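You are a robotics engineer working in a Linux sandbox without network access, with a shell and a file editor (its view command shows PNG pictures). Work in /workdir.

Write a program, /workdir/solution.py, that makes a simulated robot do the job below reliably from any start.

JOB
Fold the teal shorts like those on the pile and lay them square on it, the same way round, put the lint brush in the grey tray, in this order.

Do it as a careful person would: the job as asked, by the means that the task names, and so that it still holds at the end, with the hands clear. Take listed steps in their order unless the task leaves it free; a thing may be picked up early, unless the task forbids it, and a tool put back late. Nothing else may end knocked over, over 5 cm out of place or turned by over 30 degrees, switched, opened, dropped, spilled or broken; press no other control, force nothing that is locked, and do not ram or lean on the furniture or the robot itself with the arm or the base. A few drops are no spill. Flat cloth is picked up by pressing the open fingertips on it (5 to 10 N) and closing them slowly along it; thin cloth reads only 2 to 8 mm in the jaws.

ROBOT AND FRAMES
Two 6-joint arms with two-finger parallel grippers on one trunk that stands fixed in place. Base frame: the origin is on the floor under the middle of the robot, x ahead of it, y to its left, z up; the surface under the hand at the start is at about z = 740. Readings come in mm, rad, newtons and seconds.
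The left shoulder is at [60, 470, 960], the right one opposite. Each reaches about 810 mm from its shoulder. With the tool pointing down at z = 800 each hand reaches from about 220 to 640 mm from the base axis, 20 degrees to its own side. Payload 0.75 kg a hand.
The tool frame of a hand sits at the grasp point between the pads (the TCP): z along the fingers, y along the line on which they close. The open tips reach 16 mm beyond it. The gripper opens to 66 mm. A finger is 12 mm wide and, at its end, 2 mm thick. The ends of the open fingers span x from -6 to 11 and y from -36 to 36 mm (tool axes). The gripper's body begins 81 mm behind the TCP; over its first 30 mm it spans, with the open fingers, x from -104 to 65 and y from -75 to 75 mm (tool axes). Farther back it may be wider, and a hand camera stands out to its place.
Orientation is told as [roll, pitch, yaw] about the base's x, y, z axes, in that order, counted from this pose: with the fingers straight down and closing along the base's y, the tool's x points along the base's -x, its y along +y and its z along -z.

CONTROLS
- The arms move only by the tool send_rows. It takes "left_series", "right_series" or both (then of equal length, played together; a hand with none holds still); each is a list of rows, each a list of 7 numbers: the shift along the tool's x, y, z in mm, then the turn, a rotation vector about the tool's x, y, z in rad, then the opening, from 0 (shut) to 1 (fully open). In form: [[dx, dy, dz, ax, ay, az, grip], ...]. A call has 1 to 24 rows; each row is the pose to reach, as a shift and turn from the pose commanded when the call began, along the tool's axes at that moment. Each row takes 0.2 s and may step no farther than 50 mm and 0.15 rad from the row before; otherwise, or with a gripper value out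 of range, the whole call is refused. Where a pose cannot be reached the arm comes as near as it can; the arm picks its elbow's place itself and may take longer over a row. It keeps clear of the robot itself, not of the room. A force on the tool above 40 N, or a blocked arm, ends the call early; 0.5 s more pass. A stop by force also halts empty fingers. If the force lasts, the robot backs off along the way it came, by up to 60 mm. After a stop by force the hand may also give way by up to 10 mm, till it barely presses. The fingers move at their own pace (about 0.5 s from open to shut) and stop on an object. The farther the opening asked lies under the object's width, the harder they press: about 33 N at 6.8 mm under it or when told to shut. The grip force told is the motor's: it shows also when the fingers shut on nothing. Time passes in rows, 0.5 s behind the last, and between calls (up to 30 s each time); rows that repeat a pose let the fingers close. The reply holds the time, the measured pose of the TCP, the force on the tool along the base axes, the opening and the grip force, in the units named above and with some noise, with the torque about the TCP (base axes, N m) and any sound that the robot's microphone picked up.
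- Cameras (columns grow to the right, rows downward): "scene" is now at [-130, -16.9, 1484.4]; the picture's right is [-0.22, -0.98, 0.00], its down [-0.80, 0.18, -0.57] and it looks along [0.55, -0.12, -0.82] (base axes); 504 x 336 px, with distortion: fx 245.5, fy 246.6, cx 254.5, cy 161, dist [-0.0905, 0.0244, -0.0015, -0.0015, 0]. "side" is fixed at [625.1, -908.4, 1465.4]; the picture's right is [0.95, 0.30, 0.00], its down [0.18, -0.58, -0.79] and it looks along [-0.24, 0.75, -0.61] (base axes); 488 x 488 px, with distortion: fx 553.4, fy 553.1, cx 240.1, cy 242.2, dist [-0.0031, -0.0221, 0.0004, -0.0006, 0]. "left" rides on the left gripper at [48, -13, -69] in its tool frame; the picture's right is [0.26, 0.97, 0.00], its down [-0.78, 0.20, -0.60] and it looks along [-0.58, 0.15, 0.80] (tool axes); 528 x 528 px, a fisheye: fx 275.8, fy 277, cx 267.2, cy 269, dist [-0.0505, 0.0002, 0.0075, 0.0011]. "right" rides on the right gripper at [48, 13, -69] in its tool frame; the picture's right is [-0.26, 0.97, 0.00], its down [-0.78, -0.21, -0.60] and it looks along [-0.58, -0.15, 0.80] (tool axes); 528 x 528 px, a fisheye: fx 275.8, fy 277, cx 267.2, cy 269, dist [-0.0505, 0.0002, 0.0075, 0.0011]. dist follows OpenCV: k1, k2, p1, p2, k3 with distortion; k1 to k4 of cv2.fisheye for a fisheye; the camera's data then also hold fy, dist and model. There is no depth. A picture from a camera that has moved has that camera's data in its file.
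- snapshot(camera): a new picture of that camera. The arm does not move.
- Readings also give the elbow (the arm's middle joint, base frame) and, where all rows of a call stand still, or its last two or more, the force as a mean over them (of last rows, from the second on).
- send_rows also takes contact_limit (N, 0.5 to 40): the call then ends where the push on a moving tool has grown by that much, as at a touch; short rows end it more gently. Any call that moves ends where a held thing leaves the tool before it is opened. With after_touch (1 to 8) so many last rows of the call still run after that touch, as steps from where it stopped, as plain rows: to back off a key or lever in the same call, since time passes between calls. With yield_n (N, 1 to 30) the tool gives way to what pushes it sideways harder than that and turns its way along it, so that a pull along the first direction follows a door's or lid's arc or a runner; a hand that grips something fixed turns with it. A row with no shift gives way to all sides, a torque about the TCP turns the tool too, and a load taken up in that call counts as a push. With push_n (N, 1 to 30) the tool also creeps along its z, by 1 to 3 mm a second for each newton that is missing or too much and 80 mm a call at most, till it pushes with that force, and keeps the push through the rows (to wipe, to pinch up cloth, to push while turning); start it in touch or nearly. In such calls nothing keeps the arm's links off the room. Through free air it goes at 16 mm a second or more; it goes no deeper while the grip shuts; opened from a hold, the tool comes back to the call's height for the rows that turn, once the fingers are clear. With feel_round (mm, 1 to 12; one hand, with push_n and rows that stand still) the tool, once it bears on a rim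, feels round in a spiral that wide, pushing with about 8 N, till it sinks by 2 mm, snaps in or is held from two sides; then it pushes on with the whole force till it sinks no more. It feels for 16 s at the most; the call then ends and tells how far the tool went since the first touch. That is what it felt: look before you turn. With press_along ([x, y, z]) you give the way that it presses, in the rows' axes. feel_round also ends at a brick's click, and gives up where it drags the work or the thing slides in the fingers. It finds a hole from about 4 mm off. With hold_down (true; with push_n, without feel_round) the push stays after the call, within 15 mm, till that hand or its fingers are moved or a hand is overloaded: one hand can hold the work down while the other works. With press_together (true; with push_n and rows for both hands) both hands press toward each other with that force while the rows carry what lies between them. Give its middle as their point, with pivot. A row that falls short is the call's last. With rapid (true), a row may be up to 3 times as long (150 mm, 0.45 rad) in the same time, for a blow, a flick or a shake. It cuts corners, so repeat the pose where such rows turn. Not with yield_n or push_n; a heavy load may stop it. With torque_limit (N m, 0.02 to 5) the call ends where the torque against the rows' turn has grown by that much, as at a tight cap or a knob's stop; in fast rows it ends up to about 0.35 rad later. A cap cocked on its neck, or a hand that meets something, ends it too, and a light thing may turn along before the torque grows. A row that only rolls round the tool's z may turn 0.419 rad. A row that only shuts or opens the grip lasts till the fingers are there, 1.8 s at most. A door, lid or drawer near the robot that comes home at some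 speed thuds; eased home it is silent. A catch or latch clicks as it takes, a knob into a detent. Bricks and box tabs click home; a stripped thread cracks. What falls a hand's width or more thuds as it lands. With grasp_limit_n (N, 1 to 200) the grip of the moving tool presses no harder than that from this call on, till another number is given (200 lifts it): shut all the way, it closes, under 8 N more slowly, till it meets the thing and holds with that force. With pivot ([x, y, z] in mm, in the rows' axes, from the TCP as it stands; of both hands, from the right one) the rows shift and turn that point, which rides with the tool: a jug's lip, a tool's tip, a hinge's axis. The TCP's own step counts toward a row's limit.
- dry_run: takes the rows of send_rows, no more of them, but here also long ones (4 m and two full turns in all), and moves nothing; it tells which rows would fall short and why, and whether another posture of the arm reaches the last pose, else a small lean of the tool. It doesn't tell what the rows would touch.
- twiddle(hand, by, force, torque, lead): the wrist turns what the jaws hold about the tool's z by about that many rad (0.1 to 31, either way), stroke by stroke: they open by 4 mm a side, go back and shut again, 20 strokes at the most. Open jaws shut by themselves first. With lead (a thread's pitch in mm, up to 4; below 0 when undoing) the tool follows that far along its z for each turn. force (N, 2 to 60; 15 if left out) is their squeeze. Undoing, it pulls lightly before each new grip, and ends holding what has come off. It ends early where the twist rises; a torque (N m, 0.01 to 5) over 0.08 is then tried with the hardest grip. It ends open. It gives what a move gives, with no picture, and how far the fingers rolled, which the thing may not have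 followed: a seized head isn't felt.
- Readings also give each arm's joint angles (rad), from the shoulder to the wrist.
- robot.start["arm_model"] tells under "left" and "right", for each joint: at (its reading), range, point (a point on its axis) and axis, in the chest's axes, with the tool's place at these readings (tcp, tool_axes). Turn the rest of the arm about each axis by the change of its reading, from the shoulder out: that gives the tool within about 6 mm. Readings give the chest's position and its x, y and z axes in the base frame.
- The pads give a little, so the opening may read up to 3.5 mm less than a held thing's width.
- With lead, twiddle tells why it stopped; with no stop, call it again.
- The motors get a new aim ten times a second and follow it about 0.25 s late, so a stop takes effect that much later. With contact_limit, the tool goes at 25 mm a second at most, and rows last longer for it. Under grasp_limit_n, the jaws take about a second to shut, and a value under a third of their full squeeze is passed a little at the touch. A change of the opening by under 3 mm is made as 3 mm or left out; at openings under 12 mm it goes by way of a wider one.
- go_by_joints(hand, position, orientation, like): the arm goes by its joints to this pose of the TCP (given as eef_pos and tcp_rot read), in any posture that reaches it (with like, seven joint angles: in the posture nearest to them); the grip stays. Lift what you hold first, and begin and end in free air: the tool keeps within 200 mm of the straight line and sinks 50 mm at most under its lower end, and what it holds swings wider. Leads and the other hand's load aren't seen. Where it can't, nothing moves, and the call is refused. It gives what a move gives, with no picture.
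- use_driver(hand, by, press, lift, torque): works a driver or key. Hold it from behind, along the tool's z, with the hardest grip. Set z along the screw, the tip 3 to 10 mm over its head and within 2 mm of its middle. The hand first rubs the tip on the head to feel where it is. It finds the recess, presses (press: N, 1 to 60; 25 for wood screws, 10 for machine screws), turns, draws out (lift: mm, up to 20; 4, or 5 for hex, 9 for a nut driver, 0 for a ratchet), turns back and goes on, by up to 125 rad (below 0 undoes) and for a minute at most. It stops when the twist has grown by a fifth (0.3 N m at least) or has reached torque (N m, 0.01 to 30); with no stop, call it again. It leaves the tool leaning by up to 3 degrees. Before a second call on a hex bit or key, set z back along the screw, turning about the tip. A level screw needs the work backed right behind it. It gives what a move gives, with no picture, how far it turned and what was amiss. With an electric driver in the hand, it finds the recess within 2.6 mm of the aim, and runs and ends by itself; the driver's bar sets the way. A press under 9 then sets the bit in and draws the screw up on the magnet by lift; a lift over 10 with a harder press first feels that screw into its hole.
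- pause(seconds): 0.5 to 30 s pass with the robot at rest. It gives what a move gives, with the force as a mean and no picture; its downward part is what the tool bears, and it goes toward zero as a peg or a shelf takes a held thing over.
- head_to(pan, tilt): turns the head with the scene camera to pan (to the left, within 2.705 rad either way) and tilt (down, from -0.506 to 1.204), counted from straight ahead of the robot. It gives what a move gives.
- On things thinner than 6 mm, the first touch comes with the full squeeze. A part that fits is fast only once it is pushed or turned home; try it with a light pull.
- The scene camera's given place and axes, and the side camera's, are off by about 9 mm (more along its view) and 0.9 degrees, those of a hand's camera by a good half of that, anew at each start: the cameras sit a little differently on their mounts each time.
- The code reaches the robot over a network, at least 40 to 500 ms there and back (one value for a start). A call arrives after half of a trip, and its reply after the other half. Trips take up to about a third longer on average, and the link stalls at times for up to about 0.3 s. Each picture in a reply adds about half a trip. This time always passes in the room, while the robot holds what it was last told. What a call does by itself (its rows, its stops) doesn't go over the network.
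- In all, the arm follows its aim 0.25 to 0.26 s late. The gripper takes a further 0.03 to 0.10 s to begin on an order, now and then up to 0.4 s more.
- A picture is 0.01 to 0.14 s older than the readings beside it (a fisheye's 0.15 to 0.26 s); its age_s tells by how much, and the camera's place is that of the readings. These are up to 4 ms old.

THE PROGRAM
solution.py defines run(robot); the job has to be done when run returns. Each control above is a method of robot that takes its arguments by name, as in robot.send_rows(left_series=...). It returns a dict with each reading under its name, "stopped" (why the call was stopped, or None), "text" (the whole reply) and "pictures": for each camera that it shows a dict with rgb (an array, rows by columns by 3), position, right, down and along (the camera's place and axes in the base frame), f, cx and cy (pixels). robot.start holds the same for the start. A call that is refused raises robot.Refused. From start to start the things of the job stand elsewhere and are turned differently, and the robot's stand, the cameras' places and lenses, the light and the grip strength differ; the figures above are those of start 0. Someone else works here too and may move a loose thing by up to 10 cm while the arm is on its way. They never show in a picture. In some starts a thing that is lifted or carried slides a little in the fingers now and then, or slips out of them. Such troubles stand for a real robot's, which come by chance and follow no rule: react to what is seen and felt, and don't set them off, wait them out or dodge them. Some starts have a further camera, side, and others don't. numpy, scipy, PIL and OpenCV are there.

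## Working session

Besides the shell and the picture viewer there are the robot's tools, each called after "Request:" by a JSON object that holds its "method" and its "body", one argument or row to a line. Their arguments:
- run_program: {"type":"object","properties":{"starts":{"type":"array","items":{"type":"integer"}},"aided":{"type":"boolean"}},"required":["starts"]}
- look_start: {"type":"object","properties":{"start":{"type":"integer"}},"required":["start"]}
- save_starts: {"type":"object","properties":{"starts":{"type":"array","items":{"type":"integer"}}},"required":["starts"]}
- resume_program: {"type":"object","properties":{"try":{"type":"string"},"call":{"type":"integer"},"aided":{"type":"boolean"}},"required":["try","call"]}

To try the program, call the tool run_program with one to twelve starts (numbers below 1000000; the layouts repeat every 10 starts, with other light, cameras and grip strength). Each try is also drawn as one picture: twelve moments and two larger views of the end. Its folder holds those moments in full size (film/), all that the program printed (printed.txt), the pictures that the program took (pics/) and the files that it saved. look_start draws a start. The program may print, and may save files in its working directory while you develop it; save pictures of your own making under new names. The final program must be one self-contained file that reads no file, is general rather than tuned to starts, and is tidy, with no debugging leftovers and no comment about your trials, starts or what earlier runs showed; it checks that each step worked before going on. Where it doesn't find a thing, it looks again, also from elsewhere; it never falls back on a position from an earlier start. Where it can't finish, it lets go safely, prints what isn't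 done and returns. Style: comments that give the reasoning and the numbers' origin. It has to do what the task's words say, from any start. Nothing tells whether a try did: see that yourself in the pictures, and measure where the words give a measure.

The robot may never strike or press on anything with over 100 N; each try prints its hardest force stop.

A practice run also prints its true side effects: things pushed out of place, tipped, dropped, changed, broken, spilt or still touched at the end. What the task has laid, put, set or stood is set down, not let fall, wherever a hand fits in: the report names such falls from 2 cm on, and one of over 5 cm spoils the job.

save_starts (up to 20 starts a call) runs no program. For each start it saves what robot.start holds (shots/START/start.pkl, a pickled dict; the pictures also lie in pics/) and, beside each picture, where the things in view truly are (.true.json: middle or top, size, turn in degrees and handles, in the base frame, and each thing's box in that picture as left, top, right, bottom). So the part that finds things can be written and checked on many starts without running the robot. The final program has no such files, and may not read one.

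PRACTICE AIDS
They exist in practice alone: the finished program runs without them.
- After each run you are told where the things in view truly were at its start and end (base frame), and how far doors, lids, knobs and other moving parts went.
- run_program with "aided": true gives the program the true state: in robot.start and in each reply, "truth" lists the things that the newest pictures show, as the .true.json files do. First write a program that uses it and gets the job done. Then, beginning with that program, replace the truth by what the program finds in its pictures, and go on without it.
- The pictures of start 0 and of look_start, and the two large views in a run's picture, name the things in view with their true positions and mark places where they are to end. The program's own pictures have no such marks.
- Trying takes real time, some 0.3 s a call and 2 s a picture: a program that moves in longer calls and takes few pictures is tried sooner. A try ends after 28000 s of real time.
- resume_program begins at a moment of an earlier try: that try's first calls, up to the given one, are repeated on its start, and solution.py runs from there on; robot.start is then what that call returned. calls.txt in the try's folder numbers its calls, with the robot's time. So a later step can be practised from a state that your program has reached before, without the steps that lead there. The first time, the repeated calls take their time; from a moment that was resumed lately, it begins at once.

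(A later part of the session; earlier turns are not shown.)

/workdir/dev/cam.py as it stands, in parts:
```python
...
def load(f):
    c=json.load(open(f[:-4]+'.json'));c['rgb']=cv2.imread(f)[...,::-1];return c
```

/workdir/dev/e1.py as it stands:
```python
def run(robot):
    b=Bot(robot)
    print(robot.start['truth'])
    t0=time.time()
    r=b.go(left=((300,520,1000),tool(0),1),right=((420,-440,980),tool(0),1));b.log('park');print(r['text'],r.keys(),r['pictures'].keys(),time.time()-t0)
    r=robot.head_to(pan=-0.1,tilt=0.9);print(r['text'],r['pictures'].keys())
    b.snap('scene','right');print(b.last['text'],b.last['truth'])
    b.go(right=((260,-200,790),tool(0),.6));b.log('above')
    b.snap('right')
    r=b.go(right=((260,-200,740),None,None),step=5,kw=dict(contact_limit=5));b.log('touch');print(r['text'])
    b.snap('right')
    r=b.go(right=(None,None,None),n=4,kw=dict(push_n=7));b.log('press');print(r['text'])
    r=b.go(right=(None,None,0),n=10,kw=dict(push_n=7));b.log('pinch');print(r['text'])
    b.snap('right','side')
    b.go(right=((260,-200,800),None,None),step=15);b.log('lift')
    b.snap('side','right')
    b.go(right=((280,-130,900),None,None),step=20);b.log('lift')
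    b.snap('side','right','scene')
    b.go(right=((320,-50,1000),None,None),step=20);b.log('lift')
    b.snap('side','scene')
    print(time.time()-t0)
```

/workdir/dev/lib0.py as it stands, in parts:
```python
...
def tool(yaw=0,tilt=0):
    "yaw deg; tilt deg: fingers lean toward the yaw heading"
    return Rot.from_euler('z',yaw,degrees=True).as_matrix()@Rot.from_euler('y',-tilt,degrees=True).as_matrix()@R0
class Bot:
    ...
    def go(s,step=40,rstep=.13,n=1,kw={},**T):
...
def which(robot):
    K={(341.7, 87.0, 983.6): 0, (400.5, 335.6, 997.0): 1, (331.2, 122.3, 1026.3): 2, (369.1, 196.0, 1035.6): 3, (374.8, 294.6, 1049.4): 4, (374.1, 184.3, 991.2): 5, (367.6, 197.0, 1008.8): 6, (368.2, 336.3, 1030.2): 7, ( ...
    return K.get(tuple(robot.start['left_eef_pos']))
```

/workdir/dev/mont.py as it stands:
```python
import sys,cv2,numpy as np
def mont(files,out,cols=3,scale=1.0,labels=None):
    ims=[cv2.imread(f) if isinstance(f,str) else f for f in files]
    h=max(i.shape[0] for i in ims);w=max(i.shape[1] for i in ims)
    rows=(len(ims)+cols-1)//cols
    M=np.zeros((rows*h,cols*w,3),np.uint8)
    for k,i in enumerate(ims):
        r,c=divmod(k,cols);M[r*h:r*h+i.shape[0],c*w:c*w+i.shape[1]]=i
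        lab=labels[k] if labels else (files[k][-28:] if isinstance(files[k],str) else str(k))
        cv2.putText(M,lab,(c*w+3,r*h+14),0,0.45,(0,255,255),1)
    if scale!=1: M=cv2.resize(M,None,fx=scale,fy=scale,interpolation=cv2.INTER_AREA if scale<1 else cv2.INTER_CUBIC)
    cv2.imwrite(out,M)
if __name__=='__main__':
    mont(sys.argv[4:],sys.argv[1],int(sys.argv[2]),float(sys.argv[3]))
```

View /workdir/start0/pics/000_scene.png

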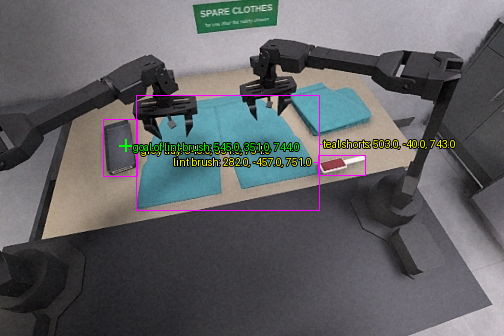

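View /workdir/start0/pics/000_side.png

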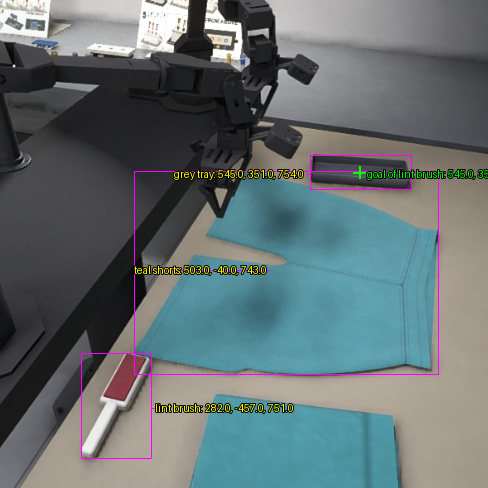

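```bash
cd /workdir; ls shots/0 shots/0/pics; cat shots/0/pics/000_scene.true.json | head -150; cat dev/cam.py dev/show.sh; cat dev/e4.py
```

```text
shots/0:
pics
start.pkl

shots/0/pics:
000_left.json
000_left.png
000_left.true.json
000_right.json
000_right.png
000_right.true.json
000_scene.json
000_scene.png
000_scene.true.json
000_side.json
000_side.png
000_side.true.json
{"time_s": 0.0, "things": [{"name": "teal shorts", "centre": [503.0, -40.0, 743.0], "corners": [[265.0, -357.0, 746.0], [744.0, -239.0, 747.0], [744.0, 154.0, 751.0], [265.0, 277.0, 746.0]], "top_z": 758.0, "own_corners": [[265.0, 277.0, 746.0], [265.0, -357.0, 746.0], [744.0, -239.0, 747.0], [744.0, 154.0, 751.0]], "lies_open": 1.0, "neck": [745.0, -40.0, 742.0], "box": [136, 95, 319, 210]}, {"name": "lint brush", "centre": [282.0, -457.0, 751.0], "size": [185.0, 46.0, 22.0], "yaw": -87.0, "tilt": 0, "foot_top_z": [740.0, 762.0], "box": [318, 155, 365, 175]}, {"name": "spare tray", "top": [545.0, 351.0, 744.0], "size": [94.0, 234.0], "yaw": -80.0}, {"name": "grey tray", "centre": [545.0, 351.0, 754.0], "size": [100.0, 240.0, 28.0], "yaw": -80.0, "tilt": 0, "foot_top_z": [740.0, 768.0], "box": [103, 119, 137, 176]}]}import numpy as np,cv2,json,pickle
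def project(c,P):
    P=np.asarray(P,float);d=P-np.asarray(c['position'],float)
    x=d@np.asarray(c['right']);y=d@np.asarray(c['down']);z=d@np.asarray(c['along'])
    k=c['dist']
    if c['model']=='fisheye':
        r=np.hypot(x,y)+1e-9;t=np.arctan2(r,z);t2=t*t
        td=t*(1+t2*(k[0]+t2*(k[1]+t2*(k[2]+t2*k[3]))))
        u=x/r*td;v=y/r*td;ok=t<1.15
    else:
        ok=z>1;z=np.maximum(z,1);a=x/z;b=y/z;r2=a*a+b*b
        g=1+r2*(k[0]+r2*(k[1]+r2*k[4]))
        u=a*g+2*k[2]*a*b+k[3]*(r2+2*a*a);v=b*g+k[2]*(r2+2*b*b)+2*k[3]*a*b
        ok&=r2<3
    return np.stack([np.where(ok,c['f']*u+c['cx'],-1e4),np.where(ok,c['fy']*v+c['cy'],-1e4)],-1)
def ortho(c,z=742,x0=150,x1=850,y0=-750,y1=750,res=1.0,grid=True):
    xs=np.arange(x1,x0,-res);ys=np.arange(y1,y0,-res)
    X,Y=np.meshgrid(xs,ys,indexing='ij')
    uv=project(c,np.stack([X,Y,np.full_like(X,z)],-1)).astype(np.float32)
    im=cv2.remap(np.ascontiguousarray(c['rgb'][...,::-1]),uv[...,0],uv[...,1],cv2.INTER_CUBIC)
    if grid:
        for x in range(int(np.ceil(x0/100)*100),int(x1),100):
            r=int((x1-x)/res);cv2.putText(im,str(x),(0,r),0,0.4,(0,255,255))
            for y in range(int(np.ceil(y0/100)*100),int(y1),100):
                cv2.drawMarker(im,(int((y1-y)/res),r),(0,255,255),cv2.MARKER_CROSS,5)
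        for y in range(int(np.ceil(y0/100)*100),int(y1),100):
            cv2.putText(im,str(y),(int((y1-y)/res),im.shape[0]-3),0,0.4,(0,255,255))
    return im
def load(f):
    c=json.load(open(f[:-4]+'.json'));c['rgb']=cv2.imread(f)[...,::-1];return c
#!/bin/bash
# show.sh run cols scale [pattern]
python3 /workdir/dev/mont.py /workdir/dev/m.png $2 $3 $(ls /workdir/runs/$1/pics/*.png | grep -v /000_ | grep -E "${4:-.}")
def rolled(R,deg): return R@Rot.from_euler('x',deg,degrees=True).as_matrix()
def run(robot):
    b=Bot(robot);t0=time.time()
    xh,y0=shorts(b);xw=xh+480;key=which(robot)
    h='left' if key%2==0 else 'right';sg=1 if h=='left' else -1
    park(b)
    yaw=0 if key<6 else -90*sg
    P=np.array([xw-330,y0+sg*170])
    for p,R in(((*P,980),tool(-90*sg)),((*P,980),tool(0)),((480,y0+sg*20,950),tool(-45*sg,25)),((300,sg*300,950),tool(0)),((*P,880),tool(yaw))):
        b.go(**{h:(p,R,1)},step=50,rstep=.149);b.last=robot.snapshot(camera=h)
    Z=[]
    for r in(-6,6,0):
        R=rolled(tool(yaw),r)
        b.go(**{h:(np.array([*P,772]),R,1)})
        b.go(**{h:(None,None,None)},n=8,kw=dict(push_n=7))
        z=(b.pos(h)+16*b.rot(h)[:,2])[2];rr=np.degrees(np.arcsin(-b.rot(h)[2,1]));Z.append((round(rr,2),round(z,2),b.force(h)[2]))
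        b.go(**{h:(b.cmd[h][0]+[0,0,30],None,None)});b.cmd[h][0]=b.pos(h)
    lev=(Z[0][0]+Z[1][0])/2-np.degrees((Z[1][1]-Z[0][1])/2/34)
    print('touch',np.array(Z).tolist(),'level',round(lev,1),'bias',round((Z[0][0]+Z[1][0])/2,1))
    lev-=(Z[0][0]+Z[1][0])/2
    for k,(dr,op) in enumerate(((0,36),(2.5,36),(-2.5,36),(0,22),(5,36),(-5,36))):
        R=rolled(tool(yaw),lev+dr);p=P+[(-40,40,100)[k%3],sg*(40 if k<3 else -20)]
        b.go(**{h:[((*p,800),R,op/66),((*p,770),R,None)]})
        b.go(**{h:(None,None,None)},n=6,kw=dict(push_n=7));z=b.pos(h)[2];t=b.last['t']
        b.go(**{h:(None,None,0)},n=3,kw=dict(push_n=7));w=b.last[h+'_width'],b.last[h+'_finger_force'];t=b.last['t']-t
        b.go(**{h:(b.cmd[h][0]+[0,0,50],None,None)},n=3);b.cmd[h][0]=b.pos(h)
        print('pinch',dr,op,'z',z,'t',round(t,1),w,'->',b.last[h+'_width'],b.last[h+'_finger_force'],b.last['stopped'] and 'LOST')
        b.go(**{h:(b.cmd[h][0]-[0,0,15],None,None)})
        release(b,h,d=(0,0,30))
    park(b);b.last=robot.snapshot(camera='side')
```

```bash
cd /workdir; ls runs/005_start7 runs/005_start7/pics runs/005_start7/film; cat runs/005_start7/printed.txt; cat runs/005_start7/calls.txt | head -40; cat dev/fitcam.py
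```

```text
runs/005_start7:
calls.txt
film
film.png
pics
printed.txt
solution.py

runs/005_start7/film:
00_0s.png
01_6s.png
02_6s.png
03_15s.png
04_15s.png
05_21s.png
06_21s.png
07_27s.png
08_27s.png
09_30s.png
10_30s.png
11_30s.png

runs/005_start7/pics:
000_left.json
000_left.png
000_right.json
000_right.png
000_scene.json
000_scene.png
000_side.json
000_side.png
011_side.json
011_side.png
014_side.json
014_side.png
016_side.json
016_side.png
021_side.json
021_side.png
022_scene.json
022_scene.png
[7.4] over stop=None
    l [286.3 398.9 767.4] err [ 4.8 -2.   4.1] rerr [-0.2 -0.6 -0.1] F [ 1.6 -0.5  4.6] w 35.8 0.1
[9.2] press stop=None
    l [285.7 398.8 759. ] err [0. 0. 0.] rerr [-0.2 -0.6 -0. ] F [-0.1  1.3  9.9] w 35.8 0.1
[14.8] pinch stop=None
    l [286.2 398.5 758.8] err [0. 0. 0.] rerr [-0.3 -0.8 -0.1] F [1.8 0.3 9.3] w 6.1 11.4
[16.4] up stop=None
    l [281.7 399.7 788.5] err [ 0.  0. -3.] rerr [-0.1  0.  -0.2] F [ 3.6 -2.8 -7.4] w 5.1 21.6
[19.0] path stop=None
    l [373.4 213.2 814.9] err [-1.6  3.2 -0.1] rerr [-0.  -0.1 -0.2] F [-5.1  6.1  1.8] w 5.1 22.5
   truth [[352, 219, 784], [268, -206, 745], [736, -80, 745], [736, 312, 750]] [736.0, 119.0, 742.0] 813.0 0.9
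[21.4] path stop=None
    l [373.8  15.4 812.1] err [-1.2  5.4 -2.9] rerr [ 0.4 -0.1 -0.3] F [-7.2 11.1  0.7] w 5.1 21.7
   truth [[352, 22, 781], [268, -206, 744], [736, -80, 745], [738, 261, 777]] [736.0, 119.0, 742.0] 809.0 0.73
[24.1] path stop=None
    l [ 294.1 -169.1  770.9] err [ 9.1  5.9 -4.1] rerr [ 0.7 -0.5  0.6] F [1.9 0.4 3. ] w 4.8 22.3
   truth [[271, -167, 748], [251, -241, 742], [721, -88, 745], [727, -27, 753]] [701.0, 110.0, 742.0] 772.0 0.54
   truth [[278, -219, 771], [249, -239, 742], [720, -89, 745], [727, -27, 753]] [701.0, 110.0, 742.0] 771.0 0.54
280.2041485309601
1 1.2 s head_to
2 4.1 s send_rows
3 6.4 s send_rows
4 7.4 s send_rows
5 9.2 s send_rows
6 14.8 s send_rows
7 16.4 s send_rows
8 19.0 s send_rows
9 19.1 s snapshot
10 21.4 s send_rows
11 21.5 s snapshot
12 24.1 s send_rows
13 24.2 s snapshot
14 25.3 s send_rows
15 26.5 s send_rows
16 29.8 s send_rows
17 29.9 s snapshot
18 30.1 s snapshot
from cam import *
from scipy.optimize import least_squares
from scipy.ndimage import map_coordinates
from scipy.spatial.transform import Rotation as Rot
np.set_printoptions(precision=1,suppress=True,linewidth=200)
HALF=[(0,0),(0,197),(40,198),(60,210),(100,231),(140,249),(180,263),(220,274),(260,282),(285,285),(305,297),(480,317),(480,37),(330,21),(305,16),(294,8),(288,0)]
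def outline(step=8):
    H=np.array(HALF,float);P=np.vstack([H,H[-2:0:-1]*[1,-1],H[:1]]);pts=[];nr=[]
    for a,b in zip(P[:-1],P[1:]):
        L=np.linalg.norm(b-a);n=max(1,int(L/step));t=(b-a)/L
        for f in (np.arange(n)+.5)/n: pts.append(a+f*(b-a));nr.append([-t[1],t[0]])
    return np.array(pts),np.array(nr)
def moved(c,x):
    R=Rot.from_rotvec(np.radians(x[:3])).as_matrix();d=dict(c)
    for k in('right','down','along'): d[k]=R@np.array(c[k])
    d['position']=np.array(c['position'])+x[3:6];return d
def fit(c,xw,y0):
    f=cv2.GaussianBlur(c['rgb'].astype(np.float32),(0,0),1)+4
    T=np.log(np.sqrt(f[...,1]*f[...,2])/f[...,0]);V=f[...,1]
    p,n=outline();P=np.c_[xw-p[:,0],y0+p[:,1],np.full(len(p),742.5)];N=np.c_[-n[:,0],n[:,1],0*n[:,0]]
    x=np.zeros(6)
    for rad in(30,20,10,5,4):
        d=moved(c,x);uv=project(d,P);nn=project(d,P+N)-uv;tt=project(d,P+np.cross(N,[0,0,1]))-uv
        tt/=np.linalg.norm(tt,axis=1)[:,None]+1e-9;m=np.c_[tt[:,1],-tt[:,0]];m*=np.sign((m*nn).sum(1))[:,None]
        s=np.arange(-rad,rad+.1,.5);Q=uv[:,None]+s[None,:,None]*m[:,None]
        t=map_coordinates(T,[Q[...,1],Q[...,0]],order=1);v=map_coordinates(V,[Q[...,1],Q[...,0]],order=1)
        g=(t[:,:-6]-t[:,6:])*(v[:,6:]>70)*(v[:,:-6]>60);k=g.argmax(1);ok=g.max(1)>.3
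        E=uv+s[k+3][:,None]*m
        r=least_squares(lambda x:np.r_[((project(moved(c,x),P[ok])-E[ok])*m[ok]).sum(1),x[3:]/5],x,loss='soft_l1');x=r.x
    return x,ok.sum(),np.median(abs(r.fun))
if __name__=='__main__':
  for i in range(20):
    s=pickle.load(open(f'../shots/{i}/start.pkl','rb'));t=json.load(open(f'../shots/{i}/pics/000_scene.true.json'))['things'][0]
    print(i,end=' ')
    for h in('left','right','scene'):
        x,n,e=fit(s['pictures'][h],*t['neck'][:2]);print(h[0],x,n,round(e,2),end='   ')
    print()
```

```bash
cd /workdir; python3 dev/mont.py dev/m.png 3 1.2 runs/005_start7/pics/011_side.png runs/005_start7/pics/014_side.png runs/005_start7/pics/016_side.png runs/005_start7/pics/021_side.png runs/005_start7/pics/022_scene.png runs/005_start17/pics/021_side.png; python3 - <<'E'
import pickle
s=pickle.load(open('/workdir/shots/0/start.pkl','rb'))
print(s['arm_model'])
E
```

```text
{'left': {'at': [0.93707, 0.43197, 0.0, 1.21964, -0.00035, 1.50727, 0.93061], 'range': [[-3.05433, 3.05433], [-1.81514, 1.22173], [0.0, 0.0], [0.03491, 3.10669], [-3.05433, 3.05433], [-1.8326, 2.19911], [-3.05433, 3.05433]], 'point': [[60.0, 470.0, -48.0], [60.0, 470.0, 0.0], [60.0, 470.0, 0.0], [166.4, 325.2, 247.5], [284.4, 164.5, 231.4], [343.4, 84.2, 223.3], [342.4, 85.7, 118.6]], 'axis': [[0.0, 0.0, -1.0], [0.8059, 0.5921, 0.0], [0.0, 0.0, 0.0], [0.8059, 0.5921, 0.0], [-0.5902, 0.8032, 0.0807], [0.8059, 0.5921, 0.0004], [0.0099, -0.0142, 0.9999]], 'slides': [False, False, False, False, False, False, False], 'tcp': [341.5, 87.1, 23.6], 'tool_axes': [[-0.9999, 0.0056, 0.0092], [0.0057, 0.9999, 0.0141], [-0.0091, 0.0142, -0.9999]]}, 'right': {'at': [0.73985, 0.2625, 0.0, 1.52437, 0.0, 1.37008, 0.73531], 'range': [[-3.05433, 3.05433], [-1.81514, 1.22173], [0.0, 0.0],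 [0.03491, 3.10669], [-3.05433, 3.05433], [-1.8326, 2.19911], [-3.05433, 3.05433]], 'point': [[60.0, -470.0, -48.0], [60.0, -470.0, 0.0], [60.0, -470.0, 0.0], [160.0, -378.7, 274.3], [304.3, -247.1, 231.4], [376.4, -181.2, 209.9], [375.2, -182.3, 105.2]], 'axis': [[0.0, 0.0, 1.0], [-0.6741, 0.7386, 0.0], [0.0, 0.0, 0.0], [-0.6741, 0.7386, 0.0], [0.7214, 0.6585, -0.2144], [-0.6741, 0.7386, 0.0001], [-0.0114, -0.0103, -0.9999]], 'slides': [False, False, False, False, False, False, False], 'tcp': [374.2, -183.3, 10.2], 'tool_axes': [[-0.9999, -0.0035, 0.0106], [-0.0037, 0.9999, -0.0103], [-0.0106, -0.0103, -0.9999]]}}
```

View /workdir/dev/m.png

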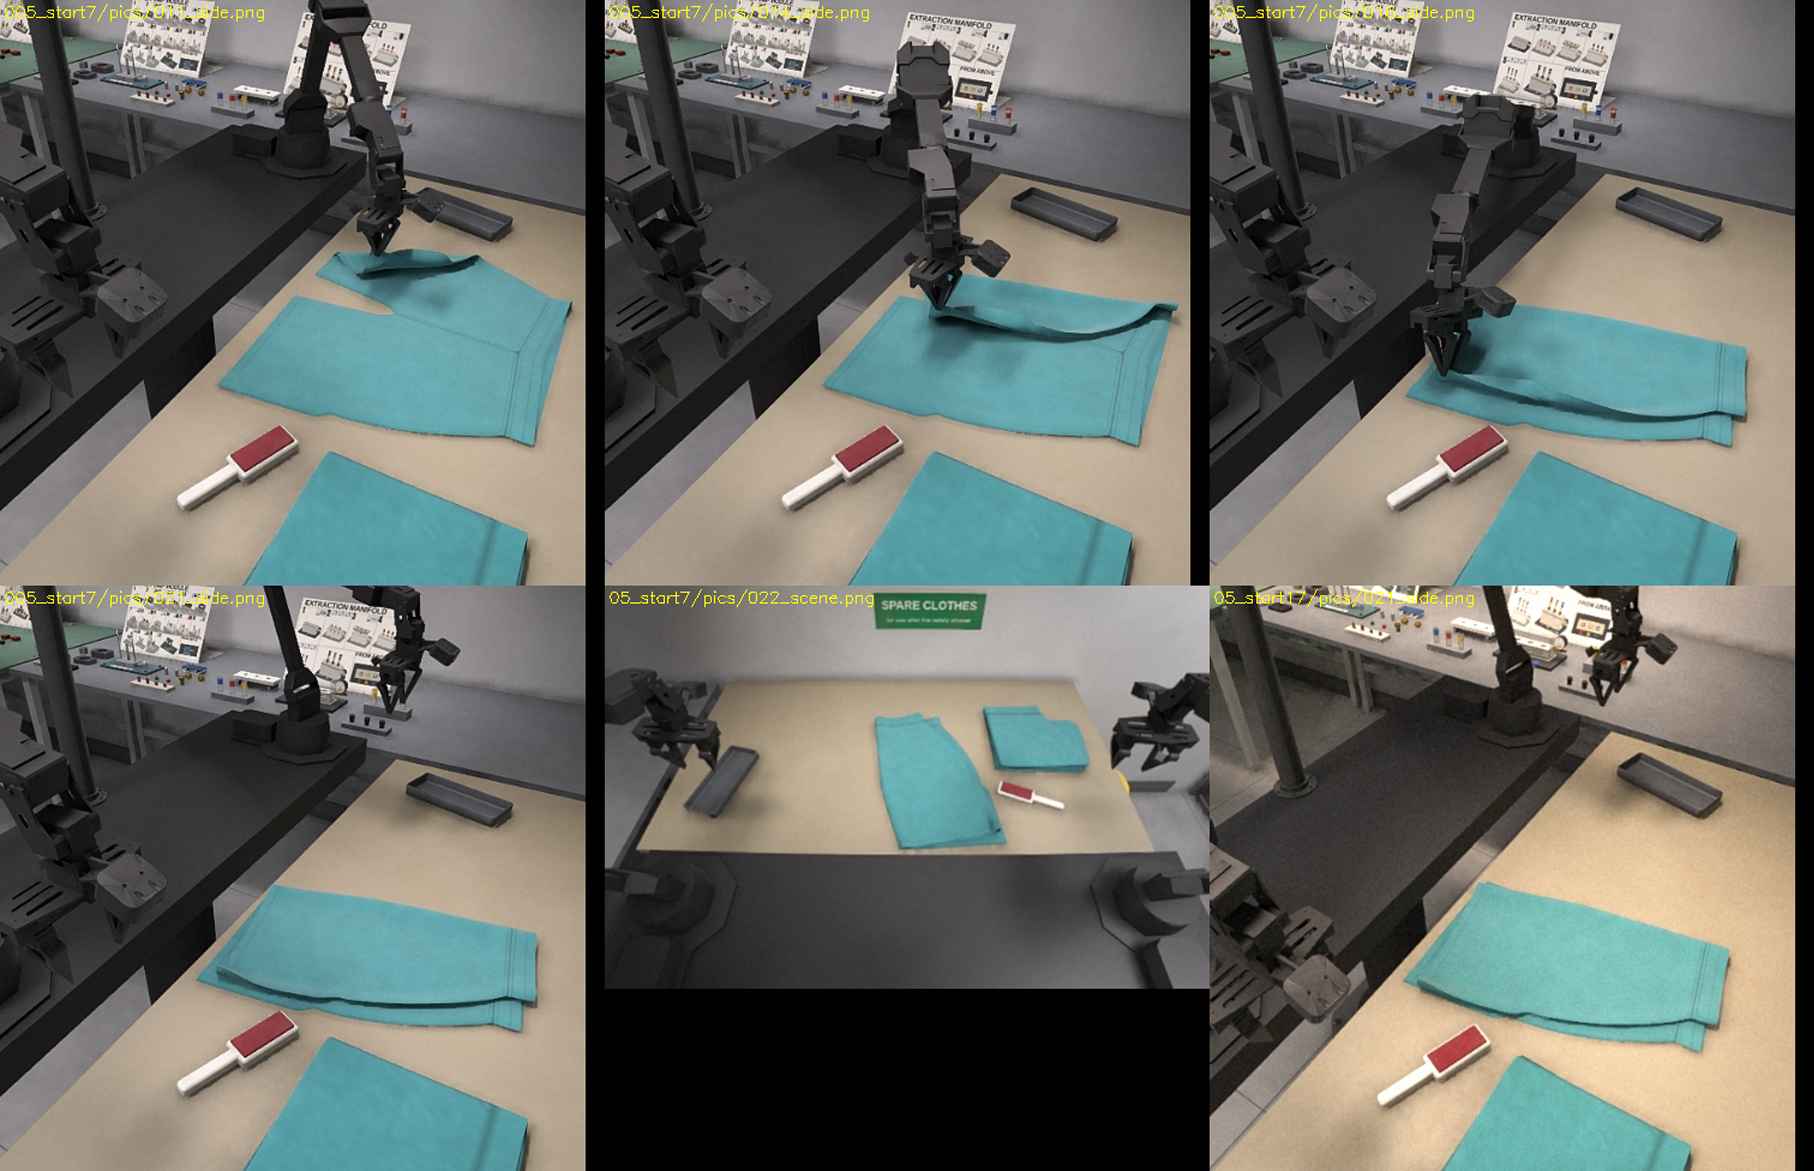

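```bash
cd /workdir; grep -l dry dev/*.py runs/*/solution.py; grep -h -i -A3 "dry" dev/e1.py dev/e2.py | head -30; cat runs/005_start17/printed.txt | tail -12; grep -h -i "short\b\|would" runs/*/printed.txt | head; cat shots/0/pics/000_side.true.json; cat shots/7/pics/000_scene.true.json
```

```text
    l [280.3 400.4 788. ] err [ 0.  0. -3.] rerr [-0.3  0.3  0. ] F [ 0.8 -0.8 -5.9] w 7.1 4.3
[19.0] path stop=None
    l [374.8 214.  879.1] err [-0.2  4.  -0.9] rerr [-0.1  0.   0. ] F [-5.2  5.  -1.3] w 4.1 32.7
   truth [[355, 224, 852], [268, -206, 745], [737, -80, 745], [736, 313, 750]] [737.0, 119.0, 742.0] 877.0 0.88
[21.4] path stop=None
    l [375.4  15.1 878.7] err [ 0.4  5.1 -1.3] rerr [ 0.3 -0.2 -0.3] F [-8.5 12.2 -0.8] w 4.1 32.8
   truth [[353, 23, 851], [268, -206, 745], [737, -80, 745], [753, 217, 753]] [736.0, 119.0, 742.0] 877.0 0.7
[24.4] path stop=None
    l [ 293.8 -167.9  771.6] err [ 8.8  7.1 -3.4] rerr [ 1.1 -0.4  0.5] F [-4.2 16.4  4.1] w 4.1 32.8
   truth [[271, -166, 748], [249, -226, 742], [723, -87, 745], [731, -33, 753]] [707.0, 112.0, 742.0] 774.0 0.53
   truth [[280, -222, 769], [248, -225, 742], [723, -87, 745], [731, -33, 753]] [707.0, 112.0, 742.0] 769.0 0.53
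191.64644694328308
{"time_s": 0.0, "things": [{"name": "teal shorts", "centre": [503.0, -40.0, 743.0], "corners": [[265.0, -357.0, 746.0], [744.0, -239.0, 747.0], [744.0, 154.0, 751.0], [265.0, 277.0, 746.0]], "top_z": 758.0, "own_corners": [[265.0, 277.0, 746.0], [265.0, -357.0, 746.0], [744.0, -239.0, 747.0], [744.0, 154.0, 751.0]], "lies_open": 1.0, "neck": [745.0, -40.0, 742.0], "box": [134, 171, 438, 374]}, {"name": "lint brush", "centre": [282.0, -457.0, 751.0], "size": [185.0, 46.0, 22.0], "yaw": -87.0, "tilt": 0, "foot_top_z": [740.0, 762.0], "box": [81, 353, 151, 458]}, {"name": "spare tray", "top": [545.0, 351.0, 744.0], "size": [94.0, 234.0], "yaw": -80.0}, {"name": "grey tray", "centre": [545.0, 351.0, 754.0], "size": [100.0, 240.0, 28.0], "yaw": -80.0, "tilt": 0, "foot_top_z": [740.0, 768.0], "box": [310, 155, 411, 189]}]}{"time_s": 0.0, "things": [{"name": "teal shorts", "centre": [503.0, 110.0, 743.0], "corners": [[265.0, -207.0, 746.0], [744.0, -89.0, 747.0], [744.0, 304.0, 751.0], [265.0, 427.0, 746.0]], "top_z": 758.0, "own_corners": [[265.0, 427.0, 746.0], [265.0, -207.0, 746.0], [744.0, -89.0, 747.0], [744.0, 304.0, 751.0]], "lies_open": 1.0, "neck": [745.0, 110.0, 742.0], "box": [153, 53, 351, 178]}, {"name": "lint brush", "centre": [387.0, -326.0, 751.0], "size": [185.0, 46.0, 22.0], "yaw": -112.0, "tilt": 0, "foot_top_z": [740.0, 762.0], "box": [359, 132, 416, 166]}, {"name": "spare tray", "top": [441.0, 556.0, 744.0], "size": [94.0, 234.0], "yaw": -104.0}, {"name": "grey tray", "centre": [441.0, 556.0, 754.0], "size": [100.0, 240.0, 28.0], "yaw": -104.0, "tilt": 0, "foot_top_z": [740.0, 768.0], "box": [103, 72, 165, 130]}]}
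```

```bash
cd /workdir; cat > dev/e5.py <<'E'
def run(robot):
    b=Bot(robot);key=which(robot)
    print([ (t['name'],t.get('centre'),t.get('yaw')) for t in robot.start['truth']])
    h='left' if key==0 else 'right';sg=1 if h=='left' else -1
    b.go(**{h:((330,sg*250,860),tool(0),.55)},step=50)
    def dry(p,R):
        p0,Q0=b.cmd[h]
        rows=[[*map(float,Q0.T@(np.array(q)-p0)),*map(float,Rot.from_matrix(Q0.T@R).as_rotvec()),.55] for q in ((p[0],p[1],860),p)]
        return robot.dry_run(**{h+'_series':rows})
    r=dry((230,sg*250,757),tool(0));print({k:v for k,v in r.items()})
    r=dry((330,sg*250,757),tool(0));print({k:v for k,v in r.items()})
    out=[]
    for y in (sg*400,sg*100,-sg*100):
      for yaw in (0,-sg*45,-sg*90):
        for ln in (0,15,30):
          for x in (235,255,275,300):
            R=Rot.from_euler('y',ln,degrees=True).as_matrix()@tool(yaw,0 if y*sg>0 else 20)
            t=dry(np.array([x,y,742])-16*R[:,2],R)['text']
            out.append((y,yaw,ln,x,t))
    pickle.dump(out,open('dry.pkl','wb'))
E
cat dev/lib0.py dev/e5.py > solution.py
```

```text
(no output)
```

Request:
{"method": "run_program", "body": {
  "starts": [0,1],
  "aided": true
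}}

```text
start 0: the program ran to its end; ended at 32 s after 111 calls; force stops 0; side effects: none; picture: runs/007_start0/film.png
truly, at the start (base frame, mm): teal shorts middle [503.0, -40.0, 743.0], its own corners (two of the hem, then the upper outer ends) [[265.0, 277.0, 746.0], [265.0, -357.0, 746.0], [744.0, -239.0, 747.0], [744.0, 154.0, 751.0]], the middle of its top edge [745.0, -40.0, 742.0], 100% lying open; lint brush middle [282.0, -457.0, 751.0], turned -87.0 degrees; spare tray top [545.0, 351.0, 744.0], turned -80.0 degrees; grey tray middle [545.0, 351.0, 754.0], turned -80.0 degrees
truly, at the end (base frame, mm): teal shorts middle [503.0, -40.0, 743.0], its own corners (two of the hem, then the upper outer ends) [[265.0, 277.0, 746.0], [265.0, -357.0, 746.0], [744.0, -239.0, 747.0], [744.0, 154.0, 751.0]], the middle of its top edge [745.0, -40.0, 742.0], 100% lying open; lint brush middle [282.0, -457.0, 751.0], turned -87.0 degrees; spare tray top [545.0, 351.0, 744.0], turned -80.0 degrees; grey tray middle [545.0, 351.0, 754.0], turned -80.0 degrees
[('teal shorts', [503.0, -40.0, 743.0], None), ('lint brush', [282.0, -457.0, 751.0], -87.0), ('spare tray', None, -80.0), ('grey tray', [545.0, 351.0, 754.0], -80.0)]
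{'stopped': None, 'text': 'every row is in reach', 'every row is in reach': '', 'truth': [{'name': 'teal shorts', 'centre': [503.0, -40.0, 743.0], 'corners': [[265.0, -357.0, 746.0], [744.0, -239.0, 747.0], [744.0, 154.0, 751.0], [265.0, 277.0, 746.0]], 'top_z': 758.0, 'own_corners': [[265.0, 277.0, 746.0], [265.0, -357.0, 746.0], [744.0, -239.0, 747.0], [744.0, 154.0, 751.0]], 'lies_open': 1.0, 'neck': [745.0, -40.0, 742.0]}, {'name': 'lint brush', 'centre': [282.0, -457.0, 751.0], 'size': [185.0, 46.0, 22.0], 'yaw': -87.0, 'tilt': 0, 'foot_top_z': [740.0, 762.0]}, {'name': 'spare tray', 'top': [545.0, 351.0, 744.0], 'size': [94.0, 234.0], 'yaw': -80.0}, {'name': 'grey tray', 'centre': [545.0, 351.0, 754.0], 'size': [100.0, 240.0, 28.0], 'yaw': -80.0, 'tilt': 0, 'foot_top_z': [740.0, 768.0]}], 'pictures': {}}
{'stopped': None, 'text': 'every row is in reach', 'every row is in reach': '', 'truth': [{'name': 'teal shorts', 'centre': [503.0, -40.0, 743.0], 'corners': [[265.0, -357.0, 746.0], [744.0, -239.0, 747.0], [744.0, 154.0, 751.0], [265.0, 277.0, 746.0]], 'top_z': 758.0, 'own_corners': [[265.0, 277.0, 746.0], [265.0, -357.0, 746.0], [744.0, -239.0, 747.0], [744.0, 154.0, 751.0]], 'lies_open': 1.0, 'neck': [745.0, -40.0, 742.0]}, {'name': 'lint brush', 'centre': [282.0, -457.0, 751.0], 'size': [185.0, 46.0, 22.0], 'yaw': -87.0, 'tilt': 0, 'foot_top_z': [740.0, 762.0]}, {'name': 'spare tray', 'top': [545.0, 351.0, 744.0], 'size': [94.0, 234.0], 'yaw': -80.0}, {'name': 'grey tray', 'centre': [545.0, 351.0, 754.0], 'size': [100.0, 240.0, 28.0], 'yaw': -80.0, 'tilt': 0, 'foot_top_z': [740.0, 768.0]}], 'pictures': {}}

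start 1: the program ran to its end; ended at 49 s after 111 calls; force stops 0; side effects: none; picture: runs/007_start1/film.png
truly, at the start (base frame, mm): teal shorts middle [453.0, 110.0, 743.0], its own corners (two of the hem, then the upper outer ends) [[215.0, 427.0, 746.0], [215.0, -207.0, 746.0], [695.0, -88.0, 747.0], [694.0, 305.0, 751.0]], the middle of its top edge [695.0, 110.0, 742.0], 100% lying open; lint brush middle [264.0, -344.0, 751.0], turned -124.0 degrees; spare tray top [380.0, 541.0, 744.0], turned -61.0 degrees; grey tray middle [380.0, 541.0, 754.0], turned -61.0 degrees
truly, at the end (base frame, mm): teal shorts middle [453.0, 110.0, 743.0], its own corners (two of the hem, then the upper outer ends) [[215.0, 427.0, 746.0], [215.0, -207.0, 746.0], [695.0, -88.0, 747.0], [694.0, 305.0, 751.0]], the middle of its top edge [695.0, 110.0, 742.0], 100% lying open; lint brush middle [264.0, -344.0, 751.0], turned -124.0 degrees; spare tray top [380.0, 541.0, 744.0], turned -61.0 degrees; folded teal shorts middle [524.0, -376.0, 748.0], turned -88.0 degrees; folded teal shorts middle [531.0, -381.0, 764.0], turned -85.0 degrees; grey tray middle [380.0, 541.0, 754.0], turned -61.0 degrees
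 from here; it does with the tool turned by [-0.192, 0.192, 0.0] rad about the base axes)", 'right hand would fall short': "row 2 (row 2: the arm would meet the robot's body; short by 4.0 mm and 0.0 rad; no clear posture reaches the last pose from here; it does with the tool turned by [-0.192, 0.192, 0.0] rad about the base axes)", 'truth': [{'name': 'teal shorts', 'centre': [453.0, 110.0, 743.0], 'corners': [[215.0, -207.0, 746.0], [695.0, -88.0, 747.0], [694.0, 305.0, 751.0], [215.0, 427.0, 746.0]], 'top_z': 758.0, 'own_corners': [[215.0, 427.0, 746.0], [215.0, -207.0, 746.0], [695.0, -88.0, 747.0], [694.0, 305.0, 751.0]], 'lies_open': 1.0, 'neck': [695.0, 110.0, 742.0]}, {'name': 'lint brush', 'centre': [264.0, -344.0, 751.0], 'size': [185.0, 46.0, 22.0], 'yaw': -124.0, 'tilt': 0, 'foot_top_z': [740.0, 762.0]}, {'name': 'spare tray', 'top': [380.0, 541.0, 744.0], 'size': [94.0, 234.0], 'yaw': -61.0}, {'name': 'folded teal shorts', 'centre': [524.0, -376.0, 748.0], 'size': [317.0, 278.0, 16.0], 'yaw': -88.0, 'tilt': 0, 'foot_top_z': [740.0, 756.0]}, {'name': 'folded teal shorts', 'centre': [531.0, -381.0, 764.0], 'size': [317.0, 278.0, 16.0], 'yaw': -85.0, 'tilt': 0, 'foot_top_z': [756.0, 772.0]}, {'name': 'grey tray', 'centre': [380.0, 541.0, 754.0], 'size': [100.0, 240.0, 28.0], 'yaw': -61.0, 'tilt': 0, 'foot_top_z': [740.0, 768.0]}], 'pictures': {}}
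{'stopped': None, 'text': 'every row is in reach', 'every row is in reach': '', 'truth': [{'name': 'teal shorts', 'centre': [453.0, 110.0, 743.0], 'corners': [[215.0, -207.0, 746.0], [695.0, -88.0, 747.0], [694.0, 305.0, 751.0], [215.0, 427.0, 746.0]], 'top_z': 758.0, 'own_corners': [[215.0, 427.0, 746.0], [215.0, -207.0, 746.0], [695.0, -88.0, 747.0], [694.0, 305.0, 751.0]], 'lies_open': 1.0, 'neck': [695.0, 110.0, 742.0]}, {'name': 'lint brush', 'centre': [264.0, -344.0, 751.0], 'size': [185.0, 46.0, 22.0], 'yaw': -124.0, 'tilt': 0, 'foot_top_z': [740.0, 762.0]}, {'name': 'spare tray', 'top': [380.0, 541.0, 744.0], 'size': [94.0, 234.0], 'yaw': -61.0}, {'name': 'folded teal shorts', 'centre': [524.0, -376.0, 748.0], 'size': [317.0, 278.0, 16.0], 'yaw': -88.0, 'tilt': 0, 'foot_top_z': [740.0, 756.0]}, {'name': 'folded teal shorts', 'centre': [531.0, -381.0, 764.0], 'size': [317.0, 278.0, 16.0], 'yaw': -85.0, 'tilt': 0, 'foot_top_z': [756.0, 772.0]}, {'name': 'grey tray', 'centre': [380.0, 541.0, 754.0], 'size': [100.0, 240.0, 28.0], 'yaw': -61.0, 'tilt': 0, 'foot_top_z': [740.0, 768.0]}], 'pictures': {}}
```

```bash
cd /workdir; python3 - <<'E'
import pickle,re
for s in (0,1):
    o=pickle.load(open(f'runs/007_start{s}/dry.pkl','rb'))
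    print('start',s)
    for i in range(0,len(o),12):
        r=[]
        for y,yaw,ln,x,t in o[i:i+12]:
            m=re.findall(r'short by ([\d.]+) mm and ([\d.]+)',t)
            r.append('  ok ' if not m else ('B' if 'body' in t else 'R')+'%4.0f'%float(m[-1][0]))
        print(y,yaw,'|'.join(' '.join(r[k:k+4]) for k in (0,4,8)))
    print(set(re.sub(r'[-\d.]+','#',t[-1]) for t in o))
E
```

```text
start 0
400 0   ok    ok    ok    ok |  ok    ok    ok    ok |  ok    ok    ok    ok 
400 -45 B   4   ok    ok    ok |  ok    ok    ok    ok |  ok    ok    ok    ok 
400 -90 B  15   ok    ok    ok |  ok    ok    ok    ok |  ok    ok    ok    ok 
100 0   ok    ok    ok    ok |  ok    ok    ok    ok |  ok    ok    ok    ok 
100 -45   ok    ok    ok    ok |  ok    ok    ok    ok |  ok    ok    ok    ok 
100 -90   ok    ok    ok    ok |  ok    ok    ok    ok |  ok    ok    ok    ok 
-100 0 B  24 B  23   ok    ok |B   4   ok  R   6 R  17|R  13 R  22 R  30 R  41
-100 -45 B  39 B   9   ok    ok |  ok    ok    ok    ok |  ok    ok    ok    ok 
-100 -90 B   6   ok    ok    ok |  ok    ok    ok    ok |  ok    ok    ok  R  47
{'left hand would fall short: row #, # (row #: the arm is stretched; short by # mm and # rad; no clear posture reaches the last pose from here; it does with the tool turned by [#, #, #] rad about the base axes)', 'left hand would fall short: row #, # (row #: joint # at its end (# is at the shoulder); short by # mm and # rad; no clear posture reaches the last pose from here; it does with the tool turned by [#, #, #] rad about the base axes)', "left hand would fall short: row # (row #: the arm would meet the robot's body; short by # mm and # rad; no clear posture reaches the last pose from here; it does with the tool turned by [#, #, #] rad about the base axes)",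 'every row is in reach', 'left hand would fall short: row # (row #: joint # at its end (# is at the shoulder); short by # mm and # rad; no clear posture reaches the last pose from here; it does with the tool turned by [#, #, #] rad about the base axes)'}
start 1
-400 0   ok    ok    ok    ok |  ok    ok    ok    ok |  ok    ok    ok    ok 
-400 45 B   4   ok    ok    ok |  ok    ok    ok    ok |  ok    ok    ok    ok 
-400 90 B  13   ok    ok    ok |  ok    ok    ok    ok |  ok    ok    ok    ok 
-100 0   ok    ok    ok    ok |  ok    ok    ok    ok |  ok    ok    ok    ok 
-100 45   ok    ok    ok    ok |  ok    ok    ok    ok |  ok    ok    ok    ok 
-100 90   ok    ok    ok    ok |  ok    ok    ok    ok |  ok    ok    ok    ok 
100 0 B  23 B  21   ok    ok |  ok    ok  R   7 R  17|R  13 R  22 R  30 R  42
100 45 B  37 B   9   ok    ok |  ok    ok    ok    ok |  ok    ok    ok    ok 
100 90 B   6   ok    ok    ok |  ok    ok    ok    ok |  ok    ok    ok  R  47
{'right hand would fall short: row # (row #: joint # at its end (# is at the shoulder); short by # mm and # rad; no clear posture reaches the last pose from here; it does with the tool turned by [#, #, #] rad about the base axes)', 'every row is in reach', "right hand would fall short: row # (row #: the arm would meet the robot's body; short by # mm and # rad; no clear posture reaches the last pose from here; it does with the tool turned by [#, #, #] rad about the base axes)", 'right hand would fall short: row #, # (row #: the arm is stretched; short by # mm and # rad; no clear posture reaches the last pose from here; it does with the tool turned by [#, #, #] rad about the base axes)', 'right hand would fall short: row #, # (row #: joint # at its end (# is at the shoulder); short by # mm and # rad; no clear posture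 reaches the last pose from here; it does with the tool turned by [#, #, #] rad about the base axes)'}
```

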